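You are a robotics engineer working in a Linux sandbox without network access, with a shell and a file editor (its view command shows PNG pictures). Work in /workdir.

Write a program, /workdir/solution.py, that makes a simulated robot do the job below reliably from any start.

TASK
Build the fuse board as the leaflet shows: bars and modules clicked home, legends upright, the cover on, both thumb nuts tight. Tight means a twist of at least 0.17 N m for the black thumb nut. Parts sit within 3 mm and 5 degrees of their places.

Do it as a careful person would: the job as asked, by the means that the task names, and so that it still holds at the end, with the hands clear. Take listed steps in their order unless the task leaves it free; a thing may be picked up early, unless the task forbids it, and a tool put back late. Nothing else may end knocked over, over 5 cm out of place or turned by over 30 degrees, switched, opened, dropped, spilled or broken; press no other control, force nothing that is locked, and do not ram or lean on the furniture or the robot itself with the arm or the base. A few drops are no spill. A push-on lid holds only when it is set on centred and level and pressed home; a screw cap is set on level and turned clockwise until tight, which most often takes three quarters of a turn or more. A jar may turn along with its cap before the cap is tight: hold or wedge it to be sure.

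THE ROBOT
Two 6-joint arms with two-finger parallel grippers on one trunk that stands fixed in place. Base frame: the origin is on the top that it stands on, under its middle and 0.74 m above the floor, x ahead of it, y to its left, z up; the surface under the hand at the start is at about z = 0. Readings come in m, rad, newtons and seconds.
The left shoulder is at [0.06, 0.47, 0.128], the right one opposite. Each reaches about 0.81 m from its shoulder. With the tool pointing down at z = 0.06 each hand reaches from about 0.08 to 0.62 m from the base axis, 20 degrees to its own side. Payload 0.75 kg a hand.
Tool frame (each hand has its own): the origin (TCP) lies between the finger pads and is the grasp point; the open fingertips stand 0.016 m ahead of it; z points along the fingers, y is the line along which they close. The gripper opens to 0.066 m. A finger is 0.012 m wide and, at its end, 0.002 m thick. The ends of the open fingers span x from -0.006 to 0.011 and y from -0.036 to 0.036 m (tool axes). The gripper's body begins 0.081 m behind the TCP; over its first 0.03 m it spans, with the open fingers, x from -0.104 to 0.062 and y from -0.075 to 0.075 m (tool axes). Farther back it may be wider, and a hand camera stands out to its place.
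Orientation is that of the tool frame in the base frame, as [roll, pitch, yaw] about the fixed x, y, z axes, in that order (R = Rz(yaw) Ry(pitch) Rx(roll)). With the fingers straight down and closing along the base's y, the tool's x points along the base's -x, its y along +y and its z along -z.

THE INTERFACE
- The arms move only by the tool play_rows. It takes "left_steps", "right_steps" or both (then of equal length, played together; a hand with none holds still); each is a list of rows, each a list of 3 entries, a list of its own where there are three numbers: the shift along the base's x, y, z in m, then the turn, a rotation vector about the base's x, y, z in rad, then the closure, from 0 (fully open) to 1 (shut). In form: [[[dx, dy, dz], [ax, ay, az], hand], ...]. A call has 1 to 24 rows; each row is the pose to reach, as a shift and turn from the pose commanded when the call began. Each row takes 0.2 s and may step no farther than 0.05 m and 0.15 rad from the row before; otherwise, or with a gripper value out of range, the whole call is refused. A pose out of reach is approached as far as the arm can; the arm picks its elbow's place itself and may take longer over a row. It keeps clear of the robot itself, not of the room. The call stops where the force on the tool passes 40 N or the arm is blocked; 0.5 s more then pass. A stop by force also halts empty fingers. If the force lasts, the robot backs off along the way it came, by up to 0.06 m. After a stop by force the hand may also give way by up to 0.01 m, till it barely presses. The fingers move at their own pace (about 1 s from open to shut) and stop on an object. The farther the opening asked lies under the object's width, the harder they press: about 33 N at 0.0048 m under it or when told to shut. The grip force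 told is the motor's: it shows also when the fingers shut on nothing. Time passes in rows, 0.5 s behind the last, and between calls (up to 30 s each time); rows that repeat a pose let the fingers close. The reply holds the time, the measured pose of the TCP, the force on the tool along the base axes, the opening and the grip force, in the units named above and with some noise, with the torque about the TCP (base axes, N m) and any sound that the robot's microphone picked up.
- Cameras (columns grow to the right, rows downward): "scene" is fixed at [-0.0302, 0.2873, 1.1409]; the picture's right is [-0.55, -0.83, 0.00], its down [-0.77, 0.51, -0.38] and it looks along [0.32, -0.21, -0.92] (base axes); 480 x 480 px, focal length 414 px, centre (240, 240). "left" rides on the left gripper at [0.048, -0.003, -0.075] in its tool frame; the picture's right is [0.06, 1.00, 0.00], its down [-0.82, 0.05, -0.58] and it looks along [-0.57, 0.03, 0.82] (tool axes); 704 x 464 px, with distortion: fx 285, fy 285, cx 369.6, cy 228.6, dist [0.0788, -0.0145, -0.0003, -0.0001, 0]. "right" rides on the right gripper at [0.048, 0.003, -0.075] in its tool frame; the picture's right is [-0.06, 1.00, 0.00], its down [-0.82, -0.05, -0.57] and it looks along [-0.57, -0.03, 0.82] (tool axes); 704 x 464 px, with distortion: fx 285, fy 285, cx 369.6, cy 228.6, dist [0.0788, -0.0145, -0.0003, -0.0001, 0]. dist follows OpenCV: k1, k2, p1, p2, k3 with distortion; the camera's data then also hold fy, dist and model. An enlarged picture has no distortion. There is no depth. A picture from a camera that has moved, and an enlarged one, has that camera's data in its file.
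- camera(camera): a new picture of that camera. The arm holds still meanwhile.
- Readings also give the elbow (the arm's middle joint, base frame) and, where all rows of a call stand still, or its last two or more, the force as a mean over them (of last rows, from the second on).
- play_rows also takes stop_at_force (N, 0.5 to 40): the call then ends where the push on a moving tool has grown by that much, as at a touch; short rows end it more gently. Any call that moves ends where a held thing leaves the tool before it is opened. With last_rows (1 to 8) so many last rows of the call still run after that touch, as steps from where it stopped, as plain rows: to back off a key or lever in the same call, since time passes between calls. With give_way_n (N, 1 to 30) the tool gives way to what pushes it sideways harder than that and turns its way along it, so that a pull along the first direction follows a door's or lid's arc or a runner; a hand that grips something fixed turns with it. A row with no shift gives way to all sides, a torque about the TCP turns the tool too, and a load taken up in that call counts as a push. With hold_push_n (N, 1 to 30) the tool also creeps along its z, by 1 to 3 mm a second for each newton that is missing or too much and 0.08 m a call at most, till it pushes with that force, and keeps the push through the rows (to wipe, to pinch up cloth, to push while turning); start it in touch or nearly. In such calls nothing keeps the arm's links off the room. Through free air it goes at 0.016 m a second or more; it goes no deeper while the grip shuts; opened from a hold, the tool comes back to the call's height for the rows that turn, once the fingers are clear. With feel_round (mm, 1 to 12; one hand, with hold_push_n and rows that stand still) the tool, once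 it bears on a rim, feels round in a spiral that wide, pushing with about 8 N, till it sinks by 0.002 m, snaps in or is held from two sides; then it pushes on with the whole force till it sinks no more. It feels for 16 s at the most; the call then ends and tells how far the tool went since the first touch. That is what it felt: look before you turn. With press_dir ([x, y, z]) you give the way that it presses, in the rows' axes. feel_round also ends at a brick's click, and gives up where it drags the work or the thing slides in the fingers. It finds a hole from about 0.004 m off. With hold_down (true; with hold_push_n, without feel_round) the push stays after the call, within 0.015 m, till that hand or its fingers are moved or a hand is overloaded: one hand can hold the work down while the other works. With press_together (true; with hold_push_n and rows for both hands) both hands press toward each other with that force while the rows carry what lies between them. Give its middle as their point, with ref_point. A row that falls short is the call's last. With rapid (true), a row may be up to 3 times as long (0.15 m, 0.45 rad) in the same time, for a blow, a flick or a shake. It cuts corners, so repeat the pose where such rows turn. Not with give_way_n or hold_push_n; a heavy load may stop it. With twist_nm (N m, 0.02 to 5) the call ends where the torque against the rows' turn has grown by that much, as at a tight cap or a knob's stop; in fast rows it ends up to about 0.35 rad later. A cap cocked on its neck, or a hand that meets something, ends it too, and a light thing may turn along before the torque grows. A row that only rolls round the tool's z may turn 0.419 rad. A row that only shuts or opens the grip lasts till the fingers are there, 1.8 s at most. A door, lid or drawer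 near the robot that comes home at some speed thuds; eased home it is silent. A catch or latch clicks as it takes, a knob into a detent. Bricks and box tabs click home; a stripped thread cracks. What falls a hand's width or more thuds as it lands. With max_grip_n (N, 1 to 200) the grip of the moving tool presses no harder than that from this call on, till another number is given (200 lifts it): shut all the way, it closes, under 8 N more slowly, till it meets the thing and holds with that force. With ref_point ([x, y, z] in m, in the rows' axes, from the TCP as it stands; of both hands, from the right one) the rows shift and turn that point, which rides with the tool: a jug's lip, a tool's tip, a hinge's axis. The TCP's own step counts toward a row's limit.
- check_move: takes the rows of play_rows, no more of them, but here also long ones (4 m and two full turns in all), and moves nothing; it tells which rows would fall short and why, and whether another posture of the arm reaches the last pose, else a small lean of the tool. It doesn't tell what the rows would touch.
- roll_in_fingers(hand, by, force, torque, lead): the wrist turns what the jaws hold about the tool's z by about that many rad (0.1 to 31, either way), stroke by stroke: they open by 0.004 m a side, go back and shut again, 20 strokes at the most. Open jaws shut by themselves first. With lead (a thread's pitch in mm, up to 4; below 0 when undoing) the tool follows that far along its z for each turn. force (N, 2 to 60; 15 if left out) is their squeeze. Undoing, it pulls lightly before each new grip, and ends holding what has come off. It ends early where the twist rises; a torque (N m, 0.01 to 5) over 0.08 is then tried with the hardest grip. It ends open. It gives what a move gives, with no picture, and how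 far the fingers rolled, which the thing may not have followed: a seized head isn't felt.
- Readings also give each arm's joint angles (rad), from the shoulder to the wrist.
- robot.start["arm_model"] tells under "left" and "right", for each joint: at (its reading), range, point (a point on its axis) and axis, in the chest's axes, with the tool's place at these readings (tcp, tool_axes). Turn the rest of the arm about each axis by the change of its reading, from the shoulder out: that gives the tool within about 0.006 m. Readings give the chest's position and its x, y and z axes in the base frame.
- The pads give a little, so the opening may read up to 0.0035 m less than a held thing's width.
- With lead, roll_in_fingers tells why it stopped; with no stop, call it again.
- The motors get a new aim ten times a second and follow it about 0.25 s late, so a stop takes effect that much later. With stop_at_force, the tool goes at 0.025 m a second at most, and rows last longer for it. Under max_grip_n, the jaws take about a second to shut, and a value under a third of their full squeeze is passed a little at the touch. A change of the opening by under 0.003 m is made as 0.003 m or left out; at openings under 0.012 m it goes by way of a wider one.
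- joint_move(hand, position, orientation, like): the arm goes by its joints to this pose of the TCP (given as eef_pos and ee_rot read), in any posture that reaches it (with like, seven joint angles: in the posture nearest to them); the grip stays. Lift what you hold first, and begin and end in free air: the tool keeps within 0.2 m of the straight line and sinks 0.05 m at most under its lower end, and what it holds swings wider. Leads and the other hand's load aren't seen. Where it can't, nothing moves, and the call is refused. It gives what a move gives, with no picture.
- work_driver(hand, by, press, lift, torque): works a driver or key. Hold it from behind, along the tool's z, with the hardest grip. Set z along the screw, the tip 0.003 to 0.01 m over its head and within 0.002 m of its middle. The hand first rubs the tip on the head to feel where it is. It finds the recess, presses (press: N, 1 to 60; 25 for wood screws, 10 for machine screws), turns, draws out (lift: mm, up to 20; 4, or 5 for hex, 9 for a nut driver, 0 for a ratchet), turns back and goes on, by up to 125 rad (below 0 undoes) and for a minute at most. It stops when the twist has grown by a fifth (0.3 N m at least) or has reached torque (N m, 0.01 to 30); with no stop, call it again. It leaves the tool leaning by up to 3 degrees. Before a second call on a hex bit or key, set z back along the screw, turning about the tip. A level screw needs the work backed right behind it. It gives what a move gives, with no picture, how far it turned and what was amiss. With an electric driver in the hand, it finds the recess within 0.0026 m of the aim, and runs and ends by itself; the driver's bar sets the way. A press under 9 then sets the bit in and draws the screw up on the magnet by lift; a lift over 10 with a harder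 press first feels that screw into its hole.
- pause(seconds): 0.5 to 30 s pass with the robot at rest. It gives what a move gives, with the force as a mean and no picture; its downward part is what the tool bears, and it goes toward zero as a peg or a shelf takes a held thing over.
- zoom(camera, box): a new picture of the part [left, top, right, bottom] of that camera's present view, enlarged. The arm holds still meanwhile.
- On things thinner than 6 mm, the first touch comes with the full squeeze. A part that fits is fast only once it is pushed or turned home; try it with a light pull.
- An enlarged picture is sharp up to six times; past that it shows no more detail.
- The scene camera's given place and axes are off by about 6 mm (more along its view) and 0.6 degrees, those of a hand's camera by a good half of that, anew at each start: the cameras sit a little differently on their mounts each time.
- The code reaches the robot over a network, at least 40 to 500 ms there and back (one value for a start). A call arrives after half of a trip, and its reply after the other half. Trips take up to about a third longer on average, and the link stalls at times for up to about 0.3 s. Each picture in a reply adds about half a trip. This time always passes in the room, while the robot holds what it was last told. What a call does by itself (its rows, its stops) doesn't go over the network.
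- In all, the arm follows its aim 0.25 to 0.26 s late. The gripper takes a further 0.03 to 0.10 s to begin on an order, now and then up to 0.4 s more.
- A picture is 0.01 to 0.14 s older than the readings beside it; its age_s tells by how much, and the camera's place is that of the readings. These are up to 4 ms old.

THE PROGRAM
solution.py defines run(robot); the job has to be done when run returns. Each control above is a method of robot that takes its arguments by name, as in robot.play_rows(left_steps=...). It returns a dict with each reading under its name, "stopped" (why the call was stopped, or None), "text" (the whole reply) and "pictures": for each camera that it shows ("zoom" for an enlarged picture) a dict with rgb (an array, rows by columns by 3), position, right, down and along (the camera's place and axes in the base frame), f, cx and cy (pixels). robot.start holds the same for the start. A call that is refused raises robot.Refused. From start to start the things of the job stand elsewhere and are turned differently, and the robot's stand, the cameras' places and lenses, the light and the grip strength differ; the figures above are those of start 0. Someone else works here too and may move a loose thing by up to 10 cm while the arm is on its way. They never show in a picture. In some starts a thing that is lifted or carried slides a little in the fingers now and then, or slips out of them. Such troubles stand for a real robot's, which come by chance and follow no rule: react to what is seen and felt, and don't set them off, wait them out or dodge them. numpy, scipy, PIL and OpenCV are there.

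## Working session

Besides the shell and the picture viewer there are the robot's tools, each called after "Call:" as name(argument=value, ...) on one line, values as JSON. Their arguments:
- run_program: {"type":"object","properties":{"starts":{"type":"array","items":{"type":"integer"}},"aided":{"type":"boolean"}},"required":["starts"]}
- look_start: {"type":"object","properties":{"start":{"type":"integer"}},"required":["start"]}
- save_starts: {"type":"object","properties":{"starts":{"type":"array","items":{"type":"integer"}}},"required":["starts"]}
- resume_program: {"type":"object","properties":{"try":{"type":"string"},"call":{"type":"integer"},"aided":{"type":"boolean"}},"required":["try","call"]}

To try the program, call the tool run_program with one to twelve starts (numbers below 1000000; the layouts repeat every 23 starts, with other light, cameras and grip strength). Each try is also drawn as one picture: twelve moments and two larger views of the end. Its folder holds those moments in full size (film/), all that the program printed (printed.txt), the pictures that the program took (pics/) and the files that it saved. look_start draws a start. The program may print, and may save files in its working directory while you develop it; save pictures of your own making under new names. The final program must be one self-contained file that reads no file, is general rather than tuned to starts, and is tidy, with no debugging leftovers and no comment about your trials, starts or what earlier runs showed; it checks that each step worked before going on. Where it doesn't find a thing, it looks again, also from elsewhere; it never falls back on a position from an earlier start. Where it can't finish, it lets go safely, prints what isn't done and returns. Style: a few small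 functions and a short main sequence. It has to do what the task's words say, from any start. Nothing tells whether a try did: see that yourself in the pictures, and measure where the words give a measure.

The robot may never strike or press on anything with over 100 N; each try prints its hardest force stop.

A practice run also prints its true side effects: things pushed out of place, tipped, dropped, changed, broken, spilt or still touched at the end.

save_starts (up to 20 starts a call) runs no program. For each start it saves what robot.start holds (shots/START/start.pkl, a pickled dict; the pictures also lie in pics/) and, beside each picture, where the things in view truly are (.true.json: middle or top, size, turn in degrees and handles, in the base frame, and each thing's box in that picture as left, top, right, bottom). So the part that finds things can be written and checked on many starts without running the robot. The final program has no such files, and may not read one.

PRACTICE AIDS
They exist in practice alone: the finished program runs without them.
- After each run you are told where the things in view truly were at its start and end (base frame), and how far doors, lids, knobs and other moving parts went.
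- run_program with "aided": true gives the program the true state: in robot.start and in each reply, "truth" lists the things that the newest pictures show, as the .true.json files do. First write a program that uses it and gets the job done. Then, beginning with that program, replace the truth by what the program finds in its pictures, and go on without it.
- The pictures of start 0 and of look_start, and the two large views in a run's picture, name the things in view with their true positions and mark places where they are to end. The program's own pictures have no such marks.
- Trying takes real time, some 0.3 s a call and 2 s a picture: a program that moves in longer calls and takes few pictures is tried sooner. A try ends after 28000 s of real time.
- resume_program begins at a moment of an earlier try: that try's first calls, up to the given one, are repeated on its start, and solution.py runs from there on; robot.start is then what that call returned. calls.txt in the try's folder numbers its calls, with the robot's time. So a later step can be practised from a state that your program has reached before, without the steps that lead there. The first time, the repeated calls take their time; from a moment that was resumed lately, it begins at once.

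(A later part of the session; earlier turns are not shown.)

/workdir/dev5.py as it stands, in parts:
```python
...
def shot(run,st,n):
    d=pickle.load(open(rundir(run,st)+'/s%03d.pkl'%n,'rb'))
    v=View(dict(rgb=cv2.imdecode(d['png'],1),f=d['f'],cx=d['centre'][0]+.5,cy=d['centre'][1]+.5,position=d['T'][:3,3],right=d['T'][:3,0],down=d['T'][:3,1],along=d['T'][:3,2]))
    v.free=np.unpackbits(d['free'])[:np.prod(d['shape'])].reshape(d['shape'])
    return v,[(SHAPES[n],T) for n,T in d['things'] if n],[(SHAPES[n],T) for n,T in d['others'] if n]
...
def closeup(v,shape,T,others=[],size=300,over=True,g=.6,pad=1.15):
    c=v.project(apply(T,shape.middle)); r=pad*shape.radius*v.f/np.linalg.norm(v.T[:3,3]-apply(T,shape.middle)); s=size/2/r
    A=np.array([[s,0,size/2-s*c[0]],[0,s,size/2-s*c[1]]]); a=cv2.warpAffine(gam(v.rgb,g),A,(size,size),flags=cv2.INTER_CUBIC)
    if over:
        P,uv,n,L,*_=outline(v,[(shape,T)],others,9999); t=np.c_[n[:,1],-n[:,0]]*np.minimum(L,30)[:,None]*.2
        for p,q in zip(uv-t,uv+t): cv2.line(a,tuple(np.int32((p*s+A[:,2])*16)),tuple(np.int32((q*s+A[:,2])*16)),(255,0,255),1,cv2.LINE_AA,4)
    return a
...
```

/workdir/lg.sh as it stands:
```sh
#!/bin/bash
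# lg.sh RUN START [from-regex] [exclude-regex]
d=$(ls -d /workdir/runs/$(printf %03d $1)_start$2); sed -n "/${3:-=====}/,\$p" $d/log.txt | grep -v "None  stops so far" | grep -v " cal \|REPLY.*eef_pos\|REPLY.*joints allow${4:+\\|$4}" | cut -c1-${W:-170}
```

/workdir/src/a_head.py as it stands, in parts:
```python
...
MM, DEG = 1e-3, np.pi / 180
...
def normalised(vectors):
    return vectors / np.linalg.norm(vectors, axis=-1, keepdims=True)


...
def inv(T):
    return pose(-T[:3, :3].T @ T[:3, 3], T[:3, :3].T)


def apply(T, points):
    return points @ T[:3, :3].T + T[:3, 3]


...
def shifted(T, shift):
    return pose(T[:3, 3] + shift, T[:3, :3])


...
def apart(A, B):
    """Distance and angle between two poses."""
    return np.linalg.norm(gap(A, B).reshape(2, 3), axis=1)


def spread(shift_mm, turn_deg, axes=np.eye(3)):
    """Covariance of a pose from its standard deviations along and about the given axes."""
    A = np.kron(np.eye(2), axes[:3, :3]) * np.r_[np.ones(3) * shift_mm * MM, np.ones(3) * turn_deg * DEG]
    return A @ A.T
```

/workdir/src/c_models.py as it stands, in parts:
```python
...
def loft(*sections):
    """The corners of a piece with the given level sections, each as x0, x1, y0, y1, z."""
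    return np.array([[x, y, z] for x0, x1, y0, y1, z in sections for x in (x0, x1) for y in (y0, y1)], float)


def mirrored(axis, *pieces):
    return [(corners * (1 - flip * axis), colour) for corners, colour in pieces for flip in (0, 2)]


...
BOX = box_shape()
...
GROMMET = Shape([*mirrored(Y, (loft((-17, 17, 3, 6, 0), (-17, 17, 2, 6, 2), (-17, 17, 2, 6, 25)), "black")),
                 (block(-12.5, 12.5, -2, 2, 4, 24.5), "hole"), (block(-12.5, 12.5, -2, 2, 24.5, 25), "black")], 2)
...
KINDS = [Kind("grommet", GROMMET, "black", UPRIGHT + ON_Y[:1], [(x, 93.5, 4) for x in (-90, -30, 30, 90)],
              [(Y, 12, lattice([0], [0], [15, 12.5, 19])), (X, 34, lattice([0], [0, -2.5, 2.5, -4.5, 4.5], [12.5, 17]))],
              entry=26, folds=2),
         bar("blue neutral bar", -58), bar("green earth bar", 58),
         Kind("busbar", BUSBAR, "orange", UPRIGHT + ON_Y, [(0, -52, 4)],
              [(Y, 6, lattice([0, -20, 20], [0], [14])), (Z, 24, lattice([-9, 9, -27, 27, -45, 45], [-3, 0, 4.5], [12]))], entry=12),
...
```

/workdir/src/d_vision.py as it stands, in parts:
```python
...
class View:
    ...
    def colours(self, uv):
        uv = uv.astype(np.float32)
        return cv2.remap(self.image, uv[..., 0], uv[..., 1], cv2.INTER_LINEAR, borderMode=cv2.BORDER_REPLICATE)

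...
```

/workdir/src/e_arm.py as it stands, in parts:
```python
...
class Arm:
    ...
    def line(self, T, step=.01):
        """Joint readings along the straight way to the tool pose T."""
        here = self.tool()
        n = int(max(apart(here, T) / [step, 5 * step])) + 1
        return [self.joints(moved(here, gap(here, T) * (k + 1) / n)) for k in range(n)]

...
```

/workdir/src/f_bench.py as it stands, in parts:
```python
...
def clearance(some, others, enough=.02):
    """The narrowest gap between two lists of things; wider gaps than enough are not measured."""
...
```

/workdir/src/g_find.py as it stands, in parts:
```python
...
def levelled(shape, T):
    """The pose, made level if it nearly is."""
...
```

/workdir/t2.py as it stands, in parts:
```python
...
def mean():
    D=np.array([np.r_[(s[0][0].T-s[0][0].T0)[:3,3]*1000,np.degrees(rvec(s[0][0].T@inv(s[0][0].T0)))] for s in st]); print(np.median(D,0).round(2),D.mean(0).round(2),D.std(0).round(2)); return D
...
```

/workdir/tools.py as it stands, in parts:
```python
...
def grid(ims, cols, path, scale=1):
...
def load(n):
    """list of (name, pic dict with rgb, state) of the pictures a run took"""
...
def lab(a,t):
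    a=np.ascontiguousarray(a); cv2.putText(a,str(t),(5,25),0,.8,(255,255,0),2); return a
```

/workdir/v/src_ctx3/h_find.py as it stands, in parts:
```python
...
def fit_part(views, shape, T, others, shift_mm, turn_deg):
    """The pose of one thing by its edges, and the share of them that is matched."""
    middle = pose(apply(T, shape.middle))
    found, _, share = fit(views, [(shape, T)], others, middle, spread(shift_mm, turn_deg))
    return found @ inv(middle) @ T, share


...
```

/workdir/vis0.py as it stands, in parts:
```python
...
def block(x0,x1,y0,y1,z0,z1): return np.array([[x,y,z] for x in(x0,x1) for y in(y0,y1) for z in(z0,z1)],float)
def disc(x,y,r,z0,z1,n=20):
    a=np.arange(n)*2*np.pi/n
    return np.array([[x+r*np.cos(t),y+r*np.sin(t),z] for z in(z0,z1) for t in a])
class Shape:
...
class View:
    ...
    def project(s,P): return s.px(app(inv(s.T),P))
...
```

View /workdir/v/a.png

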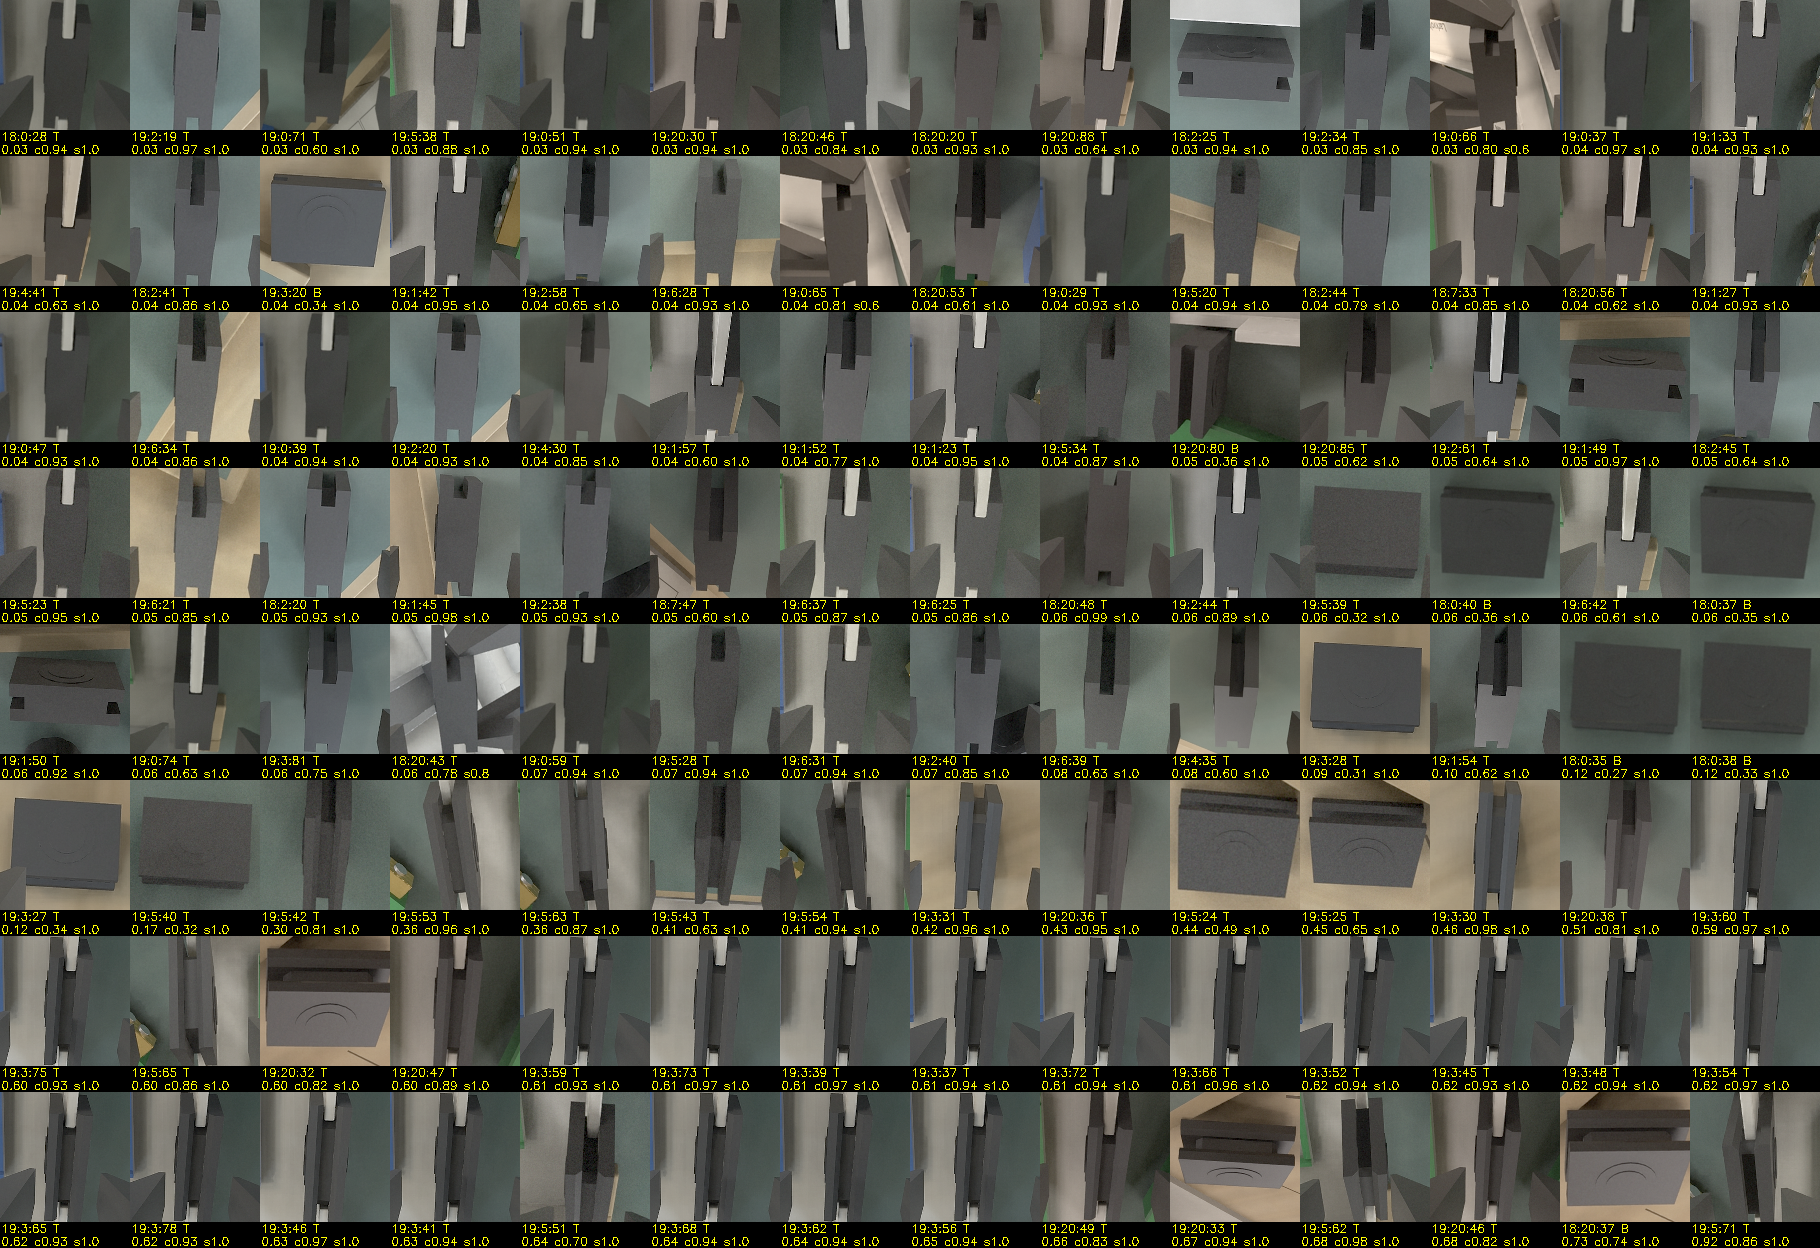

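```bash
cd /workdir; export OMP_NUM_THREADS=1; W=150 ./lg.sh 19 0 "===== 0" "above\|width\|at grasp" | sed -n '1,/===== 1/p' | head -60;  W=150 ./lg.sh 19 1 "===== 0" "above\|width\|at grasp" | sed -n '1,/===== 1/p' | head -50; grep -h " left \[" runs/019*/log.txt | awk '{print $NF}' | tr -d ']' | sort -n | tr '\n' ' '
```

```text
   80 c27 ===== 0 grommet 170
   80 c27 pick grommet left 8.3 [0.00 0.00 15.0] [0.00 0.00 -1.0] 0.02
  106 c28 #19 part grommet 0.34 0.93 [0.04 -0.02 0.04 -1.7 -2.3 -0.83]
  106 c28 #20 part grommet 0.34 0.93 [0.06 -0.09 0.19 -1.9 -2.3 -0.79]
  110 c30 #21 part grommet 0.32 0.90 [0.98 -0.65 0.40 -0.20 -1.3 0.21]
  110 c30 #22 part grommet 0.32 0.90 [0.98 -0.68 0.36 -0.25 -1.3 0.21]
  118 c34 #23 load grommet 0.47 [-1.8 -0.00 0.86 1.2 -1.2 -0.27]
  121 c35 #24 load grommet 0.46 [-0.13 -0.06 0.16 0.00 -0.09 0.26]
  124 c37 peck [1.3 0.41 -11.6] [-0.32 -1.2 -11.6 -0.08 -0.12 -0.35] [1.3 -1.5 1.3]
  128 c39 force [-0.40 -1.1 10.7]
  129 c40 pushed 10 [-0.54 -1.1 -1.5 0.15 -0.22 -0.08]
  133 c43 #25 part grommet 0.28 0.84 [0.18 1.1 4.6 -0.58 0.15 -0.11]
  133 c43 #26 part grommet 0.28 0.83 [0.17 1.1 4.7 -0.60 0.19 -0.11]
  133 c43 left [0.21 1.3 4.6]
  133 c43 SETBACK the grommet is not home
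  135 c45 pick grommet left 0.00 [0.00 0.00 15.0] [0.00 0.00 -1.0] 0.03
  137 c46 #27 part grommet 0.31 0.80 [-0.41 0.14 2.1 -0.28 1.4 0.03]
  137 c46 #28 part grommet 0.32 0.80 [-0.40 0.14 2.1 -0.23 1.4 0.04]
  141 c48 #29 part grommet 0.33 0.84 [-0.15 -0.17 -2.0 -0.45 1.0 -0.03]
  141 c48 #30 part grommet 0.33 0.84 [-0.15 -0.18 -2.0 -0.45 1.0 -0.02]
  147 c52 #31 load grommet 0.42 [-2.2 -0.08 4.3 0.60 -0.49 0.51]
  147 c52 #32 load grommet 0.43 [-3.2 0.09 5.4 0.11 -1.6 0.35]
  150 c53 #33 load grommet 0.39 [-1.1 0.07 0.52 -0.39 -3.3 0.12]
  150 c53 #34 load grommet 0.41 [-2.9 0.02 1.9 -0.20 -5.6 -0.01]
  153 c55 peck [0.35 0.19 -11.9] [-0.18 -0.34 -11.9 0.16 0.03 -0.03] [2.3 -1.2 2.7]
  157 c57 force [-0.50 1.5 16.7]
  158 c58 pushed 10 [0.57 0.01 3.8 -0.20 -0.22 -0.38]
  161 c59 force [1.2 0.40 22.4]
  162 c60 pushed 20 [-0.05 0.38 2.9 -0.07 -0.02 -0.41]
  165 c63 #35 part grommet 0.30 0.83 [0.29 1.1 4.5 0.78 0.29 0.13]
  165 c63 #36 part grommet 0.30 0.82 [0.29 1.2 5.4 -0.53 0.34 0.22]
  165 c63 left [0.36 0.93 4.5]
  165 c63 SETBACK the grommet is not home
  168 c65 pick grommet left 0.00 [0.00 0.00 15.0] [0.00 0.00 -1.0] 0.03
  169 c66 #37 part grommet 0.30 0.79 [-0.44 0.61 3.0 -0.57 1.3 -0.03]
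  169 c66 #38 part grommet 0.31 0.79 [-0.45 0.66 3.1 -0.54 1.3 -0.01]
  173 c68 #39 part grommet 0.33 0.82 [-0.37 -0.28 -2.2 -0.66 1.6 -0.02]
  173 c68 #40 part grommet 0.33 0.82 [-0.36 -0.27 -2.2 -0.63 1.6 -0.02]
  180 c72 #41 load grommet 0.46 [-2.6 0.27 5.2 -0.30 -1.5 0.04]
  182 c73 #42 load grommet 0.46 [-1.1 0.03 0.39 -0.13 -3.3 0.19]
  185 c75 peck [0.76 0.67 -6.5] [0.56 0.71 -6.5 -0.09 -0.29 0.40] [-1.3 2.3 16.8]
  192 c78 rubbed [2.0 0.46 -10.8] [3.5 -4.2 4.0]
  196 c80 force [-3.1 2.2 17.4]
  197 c81 pushed 10 [0.32 -2.3 4.5 -0.43 -0.16 0.10]
  200 c82 force [-0.20 -0.30 23.5]
  201 c83 pushed 20 [0.39 -1.6 2.4 -0.46 -0.03 0.13]
  204 c86 #43 part grommet 0.30 0.80 [-0.41 1.2 5.4 -0.29 1.7 -0.67]
  204 c86 #44 part grommet 0.30 0.80 [-0.41 1.2 5.5 -0.28 1.7 -0.66]
  204 c86 left [-0.04 1.2 5.4]
  204 c86 SETBACK the grommet is not home
  207 c88 pick grommet left 0.00 [0.00 0.00 15.0] [0.00 0.00 -1.0] 0.03
  208 c89 #45 part grommet 0.33 0.80 [-0.51 0.27 1.5 -0.19 2.1 0.01]
  208 c89 #46 part grommet 0.32 0.80 [-0.52 0.29 1.6 -0.19 2.1 0.03]
  212 c91 #47 part grommet 0.31 0.81 [0.13 -0.26 -1.9 -0.48 0.48 -0.02]
  212 c91 #48 part grommet 0.31 0.81 [0.13 -0.26 -1.9 -0.48 0.48 -0.04]
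  219 c95 #49 load grommet 0.47 [-2.5 0.20 1.9 -0.25 -0.78 -0.06]
  221 c96 #50 load grommet 0.48 [-0.69 -0.02 0.64 0.06 -0.79 0.03]
  224 c98 peck [0.57 0.23 -10.3] [-0.21 -0.56 -10.3 0.02 -0.33 -0.08] [0.70 0.10 3.4]
  229 c100 force [0.70 -1.6 14.9]
  230 c101 pushed 10 [-0.59 -0.59 0.25 -0.24 0.20 -0.26]
   77 c27 ===== 0 grommet 171
   77 c27 pick grommet left 0.00 [0.00 0.00 15.0] [0.00 0.00 -1.0] 0.03
  103 c28 #19 part grommet 0.48 0.91 [0.59 -1.1 -0.59 -0.17 -0.14 0.39]
  107 c30 #20 part grommet 0.55 0.90 [0.17 0.09 0.92 -0.07 -0.09 0.09]
  117 c35 #21 load grommet 0.52 [-1.1 -0.05 -0.48 0.30 -0.64 0.11]
  119 c36 #22 load grommet 0.55 [-0.90 0.14 0.36 -0.30 -2.5 -0.17]
  122 c38 peck [0.89 0.30 -12.7] [-0.25 -0.88 -12.7 -0.03 -0.08 -0.16] [-1.1 -0.20 3.2]
  126 c40 force [-0.30 0.60 12.0]
  127 c41 pushed 10 [0.50 -0.13 -0.28 -0.05 -0.17 0.48]
  131 c44 #23 part grommet 0.32 0.90 [0.23 1.0 4.4 -0.08 -0.30 0.57]
  131 c44 #24 part grommet 0.31 0.89 [0.35 1.1 4.6 -0.07 -0.65 0.76]
  131 c44 left [0.17 1.0 4.4]
  131 c44 SETBACK the grommet is not home
  133 c46 pick grommet left 0.00 [0.00 0.00 15.0] [0.00 0.00 -1.0] 0.03
  135 c47 #25 part grommet 0.33 0.80 [0.23 0.38 2.6 -0.26 -0.55 0.04]
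  135 c47 #26 part grommet 0.33 0.80 [0.08 0.36 2.6 -0.27 -0.18 0.03]
  138 c49 #27 part grommet 0.35 0.87 [-0.08 -0.27 -2.4 -0.31 -0.17 -0.16]
  138 c49 #28 part grommet 0.35 0.88 [-0.07 -0.35 -3.0 0.47 -0.16 -0.14]
  145 c54 #29 load grommet 0.54 [0.29 -0.04 4.8 0.25 0.08 0.22]
  148 c55 #30 load grommet 0.57 [-0.24 0.07 0.34 -0.20 -0.14 -0.21]
  151 c57 peck [0.21 0.18 -11.4] [0.14 -0.20 -11.4 0.11 -0.12 -0.14] [3.0 -2.1 2.4]
  155 c59 force [-1.9 2.0 14.0]
  155 c60 pushed 10 [0.33 -0.24 1.0 -0.20 -0.12 -0.30]
  160 c63 #31 part grommet 0.40 0.90 [0.27 0.37 3.4 -0.35 0.12 -0.15]
  160 c63 left [0.30 0.45 3.4]
  160 c63 SETBACK the grommet is not home
  162 c65 pick grommet left 0.00 [0.00 0.00 15.0] [0.00 0.00 -1.0] 0.03
  163 c66 #32 part grommet 0.42 0.90 [-0.12 0.07 1.6 -0.44 0.45 0.02]
  167 c68 #33 part grommet 0.41 0.88 [-0.01 -0.19 -1.4 -0.44 0.17 -0.02]
  173 c72 #34 load grommet 0.55 [-3.4 0.05 -0.43 -0.04 -0.42 -0.09]
  175 c73 #35 load grommet 0.57 [-0.10 0.08 -0.04 -0.11 -0.50 -0.21]
  178 c75 peck [0.74 0.22 -10.8] [0.21 -0.73 -10.8 0.37 0.23 -0.05] [-0.50 0.80 4.0]
  183 c77 force [2.3 -3.1 16.8]
  183 c78 pushed 10 [0.84 0.40 -0.10 -0.20 -0.08 0.08]
  187 c81 #36 part grommet 0.39 0.93 [0.04 0.63 1.5 -0.14 0.00 -0.07]
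  187 c81 #37 part grommet 0.33 0.89 [0.14 1.2 4.3 -0.53 -0.34 0.03]
  187 c81 left [0.04 0.66 1.5]
  187 c81 ===== 1 grommet 363
-2.8 -2.7 -2.3 -2.2 -2.0 -1.8 -1.4 -1.4 -1.4 -1.2 -1.1 -1.0 -0.92 -0.84 -0.72 -0.68 -0.58 -0.34 -0.31 -0.30 -0.29 -0.29 -0.24 -0.19 -0.02 0.01 0.02 0.09 0.25 0.25 0.36 0.39 0.43 0.47 0.52 0.57 0.63 0.64 0.77 0.78 0.78 0.85 0.85 0.87 0.90 0.90 0.91 0.92 1.0 1.0 1.0 1.1 1.1 1.1 1.1 1.1 1.1 1.1 1.1 1.1 1.1 1.2 1.2 1.2 1.2 1.2 1.2 1.2 1.2 1.3 1.3 1.3 1.3 1.4 1.4 1.5 1.6 1.6 1.7 1.7 1.7 1.9 2.1 2.1 2.3 2.4 2.5 3.0 3.0 3.0 3.1 3.1 3.1 3.4 3.4 3.5 3.7 3.9 3.9 3.9 4.0 4.1 4.1 4.2 4.2 4.2 4.3 4.3 4.3 4.3 4.3 4.4 4.4 4.5 4.5 4.6 4.7 4.9 5.0 5.0 5.1 5.4 5.4 5.4 5.7 5.7 5.9 5.9 6.0 6.1 6.3 7.7 8.7 15.9 
```

```bash
cd /workdir; export OMP_NUM_THREADS=1; cat > t53.py <<'E'
from dev5 import *
out=[]
for run,st,n in ((19,0,25),(19,0,27),(19,0,35),(19,1,23),(19,1,25),(19,1,36)):
    v,th,ot=shot(run,st,n)
    box=[T for s,T in ot if s is BOX][0]
    seat=min((box@s for s in KINDS[0].seats),key=lambda S:apart(S,th[0][1])[0])
    out.append(np.vstack([closeup(v,GROMMET,seat,size=310,over=False,g=.55,pad=1),closeup(v,GROMMET,th[0][1],ot,size=310,g=.55,pad=1),closeup(v,GROMMET,seat,ot,size=310,g=.55,pad=1)]))
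grid(out,6,'/workdir/v/a.png',1)
E
python t53.py; grep -h "=====\| left \[" runs/019*/log.txt | awk '/=====/{k=$5" "$6} / left /{gsub(/\]/,"",$NF); a[$0=k]=a[k]" "$NF} END{for(k in a) print k, a[k]}' | sed 's/grommet [0-9]*/grommet/' | sort | cut -c1-100 | grep -v grommet | head -30
```

```text
busbar 1092  0.39
busbar 1410  0.63
busbar 1474  1.0
busbar 1783  0.47
busbar 689  0.57
busbar 784  0.36
busbar 791  0.85
busbar 807  0.92
cover 1785  -1.0
cover 1981  -1.4
cover 2009  -1.1
cover 2035  -1.4
cover 2209  -0.72
cover 2452  -1.8
cover 2617  0.01
cover 3060  -0.58
thumb nut  4.9 4.2 1.9 -0.31 4.3 3.0 1.4 -0.29 -1.4 5.7 3.4 1.2 0.43 5.9 3.9 2.4 0.09 -0.34 6.0 4.2 
```

View /workdir/v/a.png

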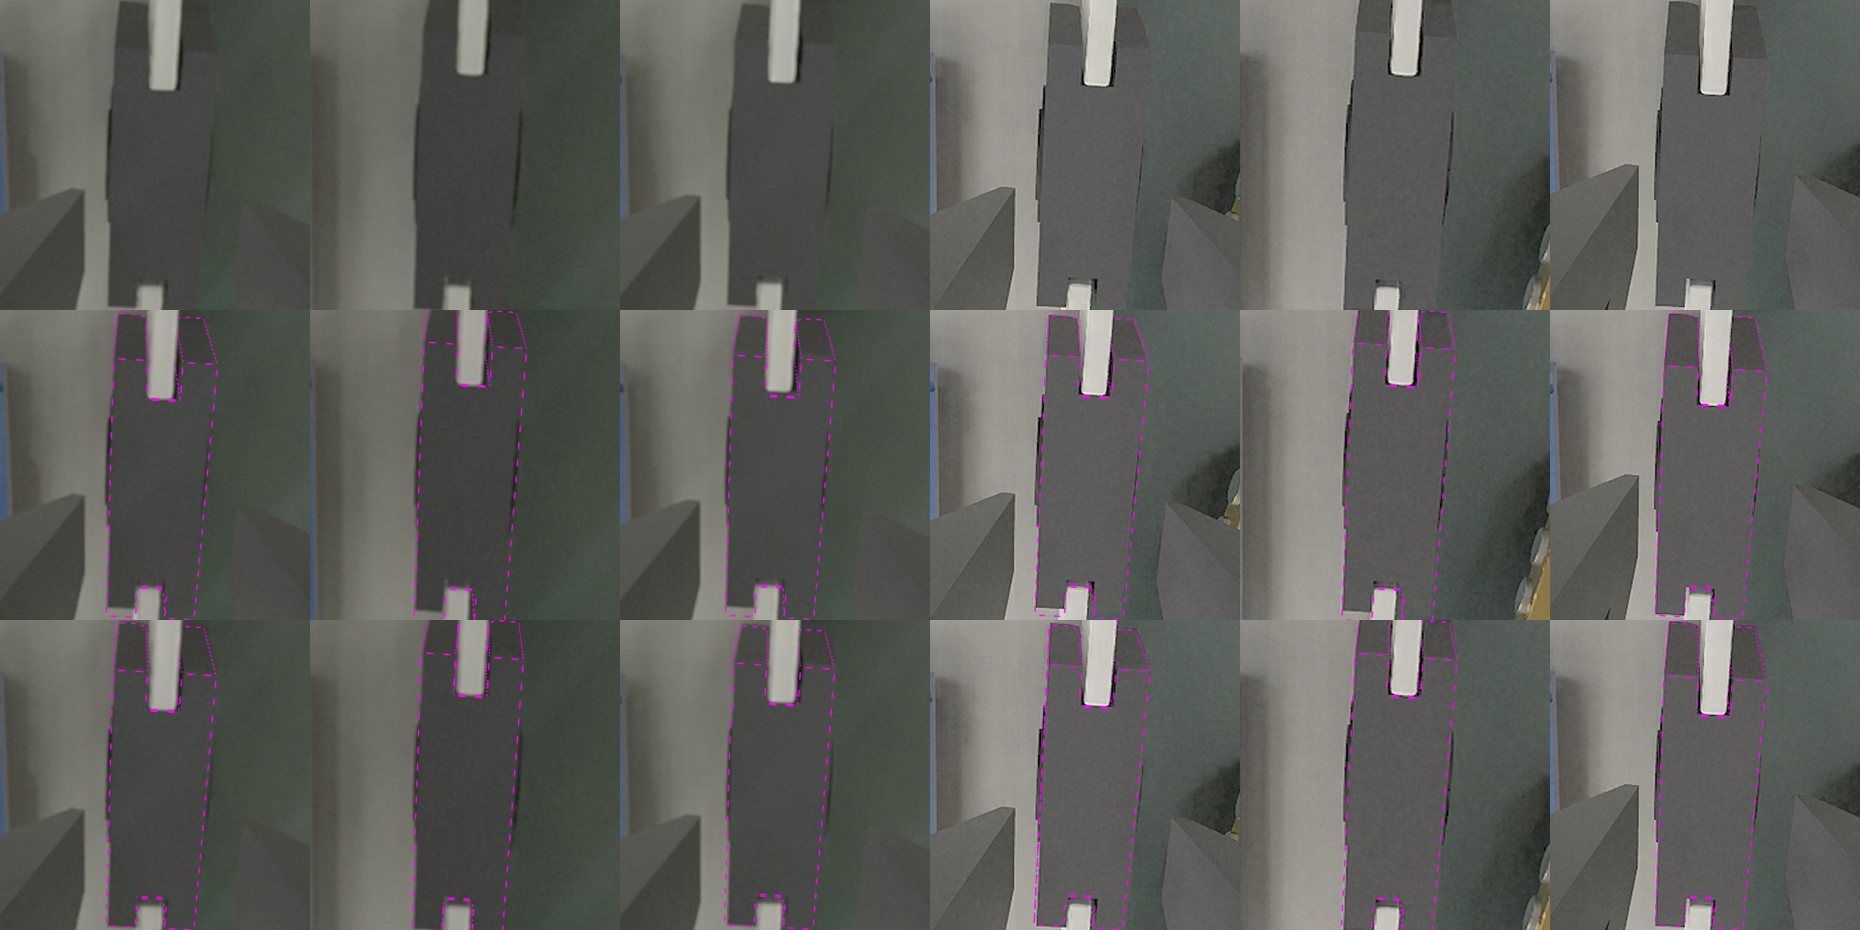

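```bash
cd /workdir; export OMP_NUM_THREADS=1; cat > t54.py <<'E'
from dev5 import *
out=[]
for run,st,n in ((19,5,24),(19,5,25),(19,20,32),(19,3,20),(19,3,28),(19,1,49),(19,1,50),(18,2,25)):
    v,th,ot=shot(run,st,n); T=th[0][1]
    eye=apply(inv(T),v.T[:3,3]); s=np.sign(eye[1])
    g=np.stack(np.meshgrid(np.arange(-20,20,.1),[6*s],np.arange(28,-3,-.1),indexing='ij'),-1)[:,0].transpose(1,0,2)*MM
    uv=v.project(apply(T,g.reshape(-1,3))).reshape(*g.shape[:2],2); c=v.colours(uv)-14; m=np.median(c)
    a=np.ascontiguousarray(np.clip(128+(c/m-1)*300,0,255).astype(np.uint8))
    for z in (0,12.5,25): cv2.line(a,(0,int((28-z)*10)),(40,int((28-z)*10)),(255,0,255))
    for x in (-17,-10,-5,0,5,10,17): cv2.line(a,(int((x+20)*10),0),(int((x+20)*10),40),(255,0,255))
    out.append(lab(a,'%.2f'%normalised(eye-GROMMET.middle)[2]))
grid(out,4,'/workdir/v/a.png',1.1)
E
python t54.py
```

```text
(no output)
```

View /workdir/v/a.png

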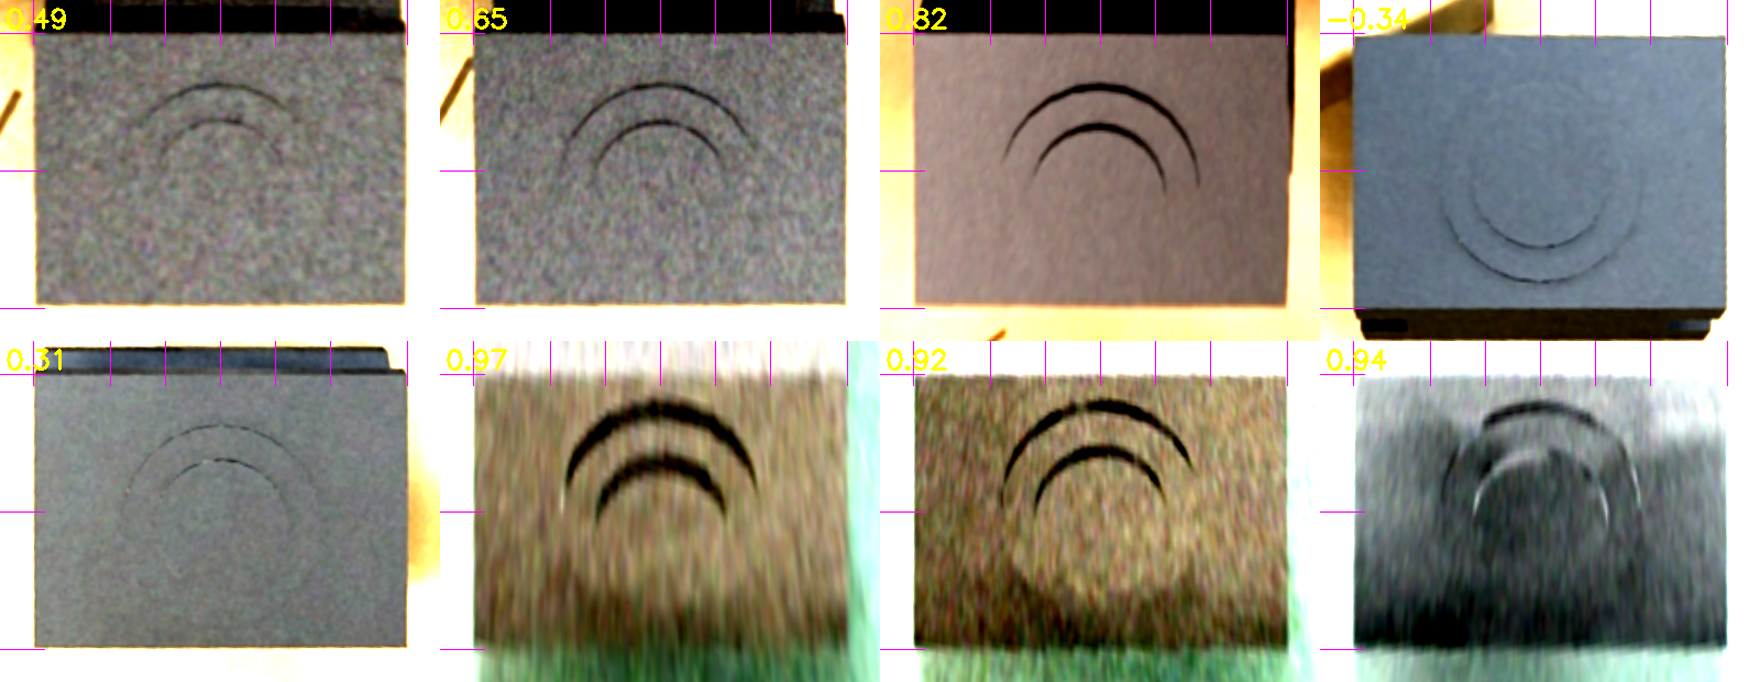

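```bash
cd /workdir; export OMP_NUM_THREADS=1; cat > t55.py <<'E'
from dev5 import *
rows=[r for r in pickle.load(open('v/grom.pkl','rb')) if r['up']>.95 and np.ptp(np.log(np.median(r['c'],0))[16:-16])<.15 and r['run']>=18]
def model(core,dome):
    p=[*mirrored(Y, (loft((-17, 17, 3, 6, 0), (-17, 17, 2, 6, 2), (-17, 17, 2, 6, 25)), "black")),(block(-core, core, -2, 2, 4, 25), "black")]
    if dome: p+=mirrored(Y,(np.vstack([disc(0,14,10.5,5,6),disc(0,14,8,6,6+dome)])[:,[0,2,1]],'black'))
    return Shape(p,2)
data=[]
for r in rows[::2]:
    v,th,ot=shot(r['run'],r['st'],r['n']); box=[T for s,T in ot if s is BOX][0]; T=th[0][1]
    seat=min((box@s for s in KINDS[0].seats),key=lambda S:apart(S,T)[0])
    if apart(seat,T)[0]<.008: data.append((v,seat,ot,1))
    elif T[2,3]<.016: data.append((v,shifted(levelled(GROMMET,T),-Z*clearance([(GROMMET,levelled(GROMMET,T))],ot[-2:])),ot,0))
for core,dome in ((12.5,0),(13,0),(12.5,.4),(13,.4)):
    M=model(core,dome); res=[[],[]]; sh=[]
    for v,T,ot,k in data:
        F,s=fit_part([v],M,T,ot,spread(2.7,6)); res[k].append((apply(F,M.middle)-apply(T,M.middle))[2]/MM); sh.append(s)
    print(core,dome,'share %.2f'%np.mean(sh),'\n loose',np.sort(res[0]).round(1),'\n seated',np.sort(res[1]).round(1))
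E
python t55.py
```

```text
12.5 0 share 0.43 
 loose [-2.5 -1.3 -1.  -1.  -0.8 -0.7 -0.6 -0.6 -0.5 -0.4 -0.3 -0.3 -0.2 -0.2 -0.2 -0.1 -0.1  0.   0.2  0.2  0.2  0.2  0.3  0.3  0.4  0.5  0.5  0.6  0.7  0.8  0.9  0.9  0.9  0.9  1.   1.1  1.2  1.3  1.4
  1.5  1.5  1.6  1.7  1.8  1.9  2.   2.1  4.9] 
 seated [0.5 0.6 0.7 0.7 0.8 0.9 1.  1.  1.  1.  1.1 1.1 1.1 1.1 1.2 1.2 1.2 1.2 1.2 1.3 1.4 1.4 1.4 1.4 1.6 1.9 3.  3.2 7.2]
13 0 share 0.41 
 loose [-2.5 -1.3 -1.  -1.  -0.6 -0.5 -0.5 -0.4 -0.4 -0.4 -0.2 -0.2 -0.2 -0.2 -0.1 -0.   0.1  0.2  0.2  0.2  0.2  0.4  0.4  0.5  0.5  0.6  0.7  0.7  0.7  0.8  0.9  0.9  1.1  1.1  1.1  1.2  1.2  1.2  1.4
  1.4  1.4  1.4  1.5  1.6  1.8  1.9  2.1  4.6] 
 seated [-0.1  0.5  0.6  0.6  0.7  0.7  0.8  0.8  0.8  0.9  1.   1.   1.   1.1  1.1  1.2  1.2  1.4  1.4  1.5  1.5  2.1  2.9  3.   3.1  3.2  3.3  4.6  4.6]
12.5 0.4 share 0.44 
 loose [-1.2 -1.1 -1.  -0.5 -0.2 -0.1 -0.1 -0.1 -0.   0.   0.1  0.1  0.2  0.2  0.3  0.3  0.3  0.4  0.5  0.5  0.6  0.7  0.8  0.8  0.9  0.9  0.9  1.   1.   1.1  1.2  1.3  1.3  1.4  1.5  1.6  1.7  1.8  1.8
  1.8  2.1  2.1  2.3  2.5  2.7  3.4  3.7  4.8] 
 seated [0.5 0.9 1.  1.  1.1 1.1 1.1 1.1 1.1 1.2 1.2 1.2 1.2 1.3 1.3 1.4 1.4 1.4 1.5 1.7 3.1 3.3 4.3 4.4 4.6 5.1 6.3 6.4 7. ]
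13 0.4 share 0.42 
 loose [-1.1 -1.  -0.5 -0.2 -0.1 -0.1  0.   0.   0.1  0.1  0.2  0.2  0.3  0.3  0.4  0.4  0.6  0.6  0.7  0.8  0.9  0.9  1.   1.   1.2  1.2  1.3  1.3  1.5  1.5  1.6  1.7  1.9  2.   2.1  2.1  2.6  2.7  2.8
  3.2  3.2  3.4  3.5  3.5  3.6  3.8  3.9  4.7] 
 seated [0.5 0.6 0.7 1.  1.1 1.1 1.1 1.2 1.3 1.4 1.5 1.6 1.6 1.7 2.1 2.1 2.1 2.6 2.7 2.8 3.2 3.3 3.3 3.4 3.5 4.8 4.8 5.  6.9]
```

```bash
cd /workdir; export OMP_NUM_THREADS=1; W=170 ./lg.sh 19 5 "===== 16" "above\|force\|load" | sed -n '1,/===== 17/p' | head -50; echo; W=170 ./lg.sh 19 5 "===== 19" "above\|force" | head -60; python - <<'E'
import json,glob
for f in glob.glob('/workdir/shots/5/pics/*scene*.true.json'):
    d=json.load(open(f)); 
    for t in (d if isinstance(d,list) else d.get('things',d)):
        s=json.dumps(t)
        if 'grey' in s or 'nut' in s: print(s[:300])
E
```

```text
 1240 c563 ===== 16 grey blank 2481
 1240 c563 pick grey blank right 40.7 [0.00 0.00 60.0] [-0.87 0.00 -0.50] 0.06
 1248 c565 #159 part grey blank 0.40 0.89 [-0.78 0.48 -1.6 -0.32 -0.54 0.39]
 1248 c565 #160 part grey blank 0.40 0.89 [-0.78 0.49 -1.6 -0.32 -0.54 0.39]
 1252 c567 REPLY play_rows None  right hand out of reach, approached as far as the arm can: row 6 (row 6: the arm would meet the robot's body; short by 0.004 m and 0.0 ra
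 1252 c567 #161 part grey blank 0.37 0.90 [-0.51 -0.12 -0.15 0.01 0.08 0.02]
 1252 c567 #162 part grey blank 0.36 0.90 [-0.52 -0.12 -0.15 0.01 0.09 0.03]
 1254 c568 REPLY play_rows None  right hand out of reach, approached as far as the arm can: row 5 (row 5: the arm would meet the robot's body; short by 0.006 m and 0.0 ra
 1257 c569 at grasp [-3.5 -23.2 60.1 1.4 0.47 0.56]
 1258 c570 width 0.00 45.0
 1264 c573 SETBACK the fingers missed the grey blank
 1266 c575 REPLY play_rows None  right hand out of reach, approached as far as the arm can: row 2 (row 2: joint 5 at its end (1 is at the shoulder); short by 0.004 m and 
 1266 c575 pick grey blank right 40.5 [0.00 0.00 60.0] [-0.87 0.00 -0.50] 0.06
 1267 c576 REPLY play_rows None  right hand out of reach, approached as far as the arm can: row 1 (row 1: joint 5 at its end (1 is at the shoulder); short by 0.025 m and 
 1267 c576 #163 part grey blank 0.41 0.86 [0.78 0.42 -0.48 0.02 0.12 0.06]
 1269 c577 SETBACK the right arm does not reach there
 1270 c579 REPLY play_rows None  right hand out of reach, approached as far as the arm can: row 1 (row 1: joint 5 at its end (1 is at the shoulder); short by 0.043 m and 
 1270 c579 pick grey blank right 40.5 [0.00 0.00 60.0] [-0.87 0.00 -0.50] 0.06
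 1273 c580 #164 part grey blank 0.40 0.91 [-0.33 -0.36 -0.48 -0.17 -0.15 -0.07]
 1273 c580 #165 part grey blank 0.40 0.91 [-0.33 -0.36 -0.48 -0.17 -0.15 -0.07]
 1277 c582 REPLY play_rows None  right hand out of reach, approached as far as the arm can: row 8 (row 8: the arm would meet the robot's body; short by 0.012 m and 0.0 ra
 1277 c582 #166 part grey blank 0.36 0.92 [-0.97 0.76 0.03 0.21 0.03 -0.01]
 1277 c582 #167 part grey blank 0.36 0.92 [-0.97 0.76 0.03 0.21 0.03 -0.01]
 1279 c583 REPLY play_rows None  right hand out of reach, approached as far as the arm can: row 3 (row 3: the arm would meet the robot's body; short by 0.006 m and 0.0 ra
 1281 c584 at grasp [2.0 -14.7 49.1 0.72 -0.70 1.0]
 1283 c585 width 0.00 45.0
 1288 c588 SETBACK the fingers missed the grey blank
 1290 c590 pick grey blank right 40.5 [0.00 0.00 60.0] [-0.87 0.00 -0.50] 0.06
 1292 c591 #168 part grey blank 0.39 0.89 [1.5 -0.41 -0.42 -0.18 0.05 -0.01]
 1292 c591 #169 part grey blank 0.39 0.89 [1.5 -0.41 -0.42 -0.18 0.05 -0.01]
 1298 c593 #170 part grey blank 0.37 0.90 [-1.4 0.82 -0.07 0.16 0.04 0.09]
 1298 c593 #171 part grey blank 0.37 0.90 [-1.4 0.82 -0.07 0.16 0.04 0.09]
 1302 c594 REPLY play_rows None  right hand out of reach, approached as far as the arm can: row 11 (row 11: the arm would meet the robot's body; short by 0.007 m and 0.0 
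 1304 c595 at grasp [1.9 -15.0 51.9 1.4 -0.31 1.8]
 1306 c596 width 0.00 45.0
 1310 c599 SETBACK the fingers missed the grey blank
 1313 c601 pick grey blank right 40.5 [0.00 0.00 60.0] [-0.87 0.00 -0.50] 0.06
 1315 c602 #172 part grey blank 0.39 0.88 [0.87 0.08 -0.45 -0.08 0.08 -0.07]
 1315 c602 #173 part grey blank 0.39 0.88 [0.87 0.08 -0.45 -0.08 0.08 -0.07]
 1320 c604 #174 part grey blank 0.37 0.92 [-0.30 -0.02 -0.13 0.03 -0.14 -0.03]
 1320 c604 #175 part grey blank 0.37 0.92 [-0.30 -0.02 -0.13 0.02 -0.15 -0.03]
 1324 c605 REPLY play_rows None  right hand out of reach, approached as far as the arm can: row 12 (row 12: the arm would meet the robot's body; short by 0.008 m and 0.0 
 1327 c606 REPLY play_rows None  right hand out of reach, approached as far as the arm can: row 7 (row 7: the arm would meet the robot's body; short by 0.004 m and 0.0 ra
 1327 c606 at grasp [-1.3 -13.4 59.3 1.9 -0.27 2.6]
 1328 c607 width 0.00 45.0
 1334 c610 SETBACK the fingers missed the grey blank
 1336 c612 REPLY play_rows None  right hand out of reach, approached as far as the arm can: row 2 (row 2: joint 5 at its end (1 is at the shoulder); short by 0.017 m and 
 1336 c612 pick grey blank right 40.4 [0.00 0.00 60.0] [-0.87 0.00 -0.50] 0.06
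 1338 c613 #176 part grey blank 0.38 0.89 [0.46 -0.83 -0.28 -0.16 -0.03 -0.02]
 1338 c613 #177 part grey blank 0.38 0.89 [0.46 -0.84 -0.28 -0.16 -0.03 -0.02]

 1791 c710 ===== 19 thumb nut 3291
 1791 c710 pick thumb nut right 0.00 [-2.0 3.5 10.0] [0.00 -0.00 -1.0] 0.04
 1803 c713 #200 part thumb nut 0.64 0.91 [-0.30 -0.35 -1.6 0.25 0.23 -4.5]
 1810 c718 pick thumb nut right 0.00 [-3.5 2.0 10.0] [-0.00 0.00 -1.0] 0.04
 1817 c720 #201 part thumb nut 0.62 0.88 [-0.03 -1.2 -0.90 -0.12 0.11 -0.21]
 1820 c722 #202 part thumb nut 0.62 0.88 [0.60 0.47 1.2 -0.22 -0.63 -1.3]
 1824 c724 at grasp [-17.8 23.1 -2.5 4.6 0.27 0.05]
 1825 c725 width 21.1 25.0
 1830 c727 #203 load thumb nut 0.08 [-0.89 0.00 -1.2 -0.10 -1.1 0.25]
 1830 c727 #204 load thumb nut 0.58 [-8.0 -0.27 -3.4 0.17 0.88 -1.1]
 1833 c728 #205 load thumb nut 0.61 [0.20 0.03 -0.27 -0.04 0.13 -1.7]
 1838 c730 peck [7.0 24.1 -11.0] [-23.3 -5.9 -11.0 0.27 3.4 3.8] [0.30 7.0 8.4]
 1846 c735 #206 part thumb nut 0.05 0.04 [4.3 4.4 1.5 1.5 -3.2 -6.0]
 1846 c735 #207 part thumb nut 0.06 0.03 [-1.9 7.8 1.1 5.5 -3.0 4.4]
 1846 c735 SETBACK the thumb nut is not where it was
 1859 c740 => thumb nut [155.3 -73.7 13.1] [0.29 0.96 -0.01] 0.48 71.8 0.49
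 1859 c740 #210 search
 1859 c740 pick thumb nut left 16.8 [0.00 0.00 14.0] [0.00 -1.0 0.00] 0.04
 1872 c742 #211 part thumb nut 0.52 0.61 [1.2 -0.52 -2.1 2.7 0.52 0.40]
 1876 c744 #212 part thumb nut 0.53 0.66 [0.31 -0.33 0.91 1.8 0.04 -0.02]
 1879 c746 at grasp [-2.1 1.2 -0.89 -0.06 0.42 -0.07]
 1880 c747 width 23.3 25.0
 1882 c748 hand over [305.8 37.1 136.5] [-4.0 0.00 10.0] [0.00 -0.00 -1.0]
 1887 c749 #213 load thumb nut 0.58 [-0.69 0.16 -0.53 0.27 -0.14 -0.29]
 1892 c751 #214 part thumb nut 0.63 0.88 [-0.24 0.52 -0.12 0.34 -2.2 0.30]
 1895 c752 #215 part thumb nut 0.46 0.91 [1.7 2.9 -1.4 2.6 2.1 5.7]
 1899 c754 at grasp [-11.8 6.0 -0.13 -0.46 -0.16 1.4]
 1901 c755 width 23.7 25.0
 1915 c760 #216 load thumb nut 0.66 [0.68 -0.47 -5.3 3.7 -2.3 1.5]
 1917 c761 #217 load thumb nut 0.69 [0.00 -0.14 -0.03 0.62 -0.09 0.96]
 1920 c763 peck [5.3 5.2 -1.1] [-1.6 6.3 -1.1 0.95 -0.18 2.8] [-4.3 -4.2 19.3]
 1928 c766 rubbed [8.2 7.1 -7.6] [-2.8 2.2 10.5]
 1935 c771 #218 part thumb nut 0.23 0.77 [-1.6 6.4 2.8 1.7 0.92 -2.2]
 1935 c771 #219 part thumb nut 0.22 0.78 [-3.6 6.3 3.6 1.9 12.1 -2.0]
 1935 c771 left [-1.5 6.2 7.7]
 1939 c773 at grasp [-4.4 -11.7 -11.6 -2.1 1.00 2.5]
 1942 c774 REPLY roll_in_fingers the jaws are shut, and hold nothing  fingers rolled: 0.0 | strokes: 0 | stopped: the jaws are shut, and hold nothing
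 1942 c774 rolled [-5.3 -7.5 17.4] 2.4 0.00
 1950 c780 #220 part thumb nut 0.06 0.04 [1.4 1.7 0.26 1.4 -2.3 4.9]
 1950 c780 #221 part thumb nut 0.08 0.03 [4.2 -0.11 4.3 2.4 -9.3 -3.0]
 1950 c780 SETBACK the thumb nut is not where it was
 1963 c785 => thumb nut [232.7 -42.7 75.9] [-0.19 -0.12 0.98] 0.26 98.8 0.61
 1963 c785 #224 search
 1963 c785 pick thumb nut right 12.8 [-3.5 2.0 10.0] [-0.00 0.00 -1.0] 0.03
 1970 c786 #225 part thumb nut 0.19 0.55 [-1.9 2.3 -1.5 1.2 1.9 3.5]
 1970 c786 #226 part thumb nut 0.22 0.58 [1.8 -0.43 -5.8 2.0 -6.5 6.6]
 1970 c786 SETBACK the hand has no room at the thumb nut
 1973 c788 SETBACK the thumb nut can be neither taken nor shoved
 1988 c793 => thumb nut [235.4 -51.0 87.1] [1.00 0.00 -0.01] 0.57 140.5 0.71
 1988 c793 #229 search
 1988 c793 shove thumb nut right [-6.9 39.4 0.00] 0.00
 2004 c795 #230 part thumb nut 0.50 0.67 [-0.46 0.09 -0.07 -0.90 2.8 0.28]
 2025 c804 => thumb nut [35.0 23.8 -0.18] [-0.09 0.00 1.00] 0.31 51.2 0.69
 2025 c804 #233 search
 2025 c804 SETBACK the thumb nut can be neither taken nor shoved
 2075 c811 #236 search
 2118 c826 => thumb nut [32.2 26.2 0.65] [-0.26 0.07 0.96] 0.38 71.5 0.76
 2118 c826 #248 search
 2143 c831 #251 search
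 2184 c846 => thumb nut [35.9 23.6 0.35] [0.15 0.07 0.99] 0.33 57.5 0.58
```

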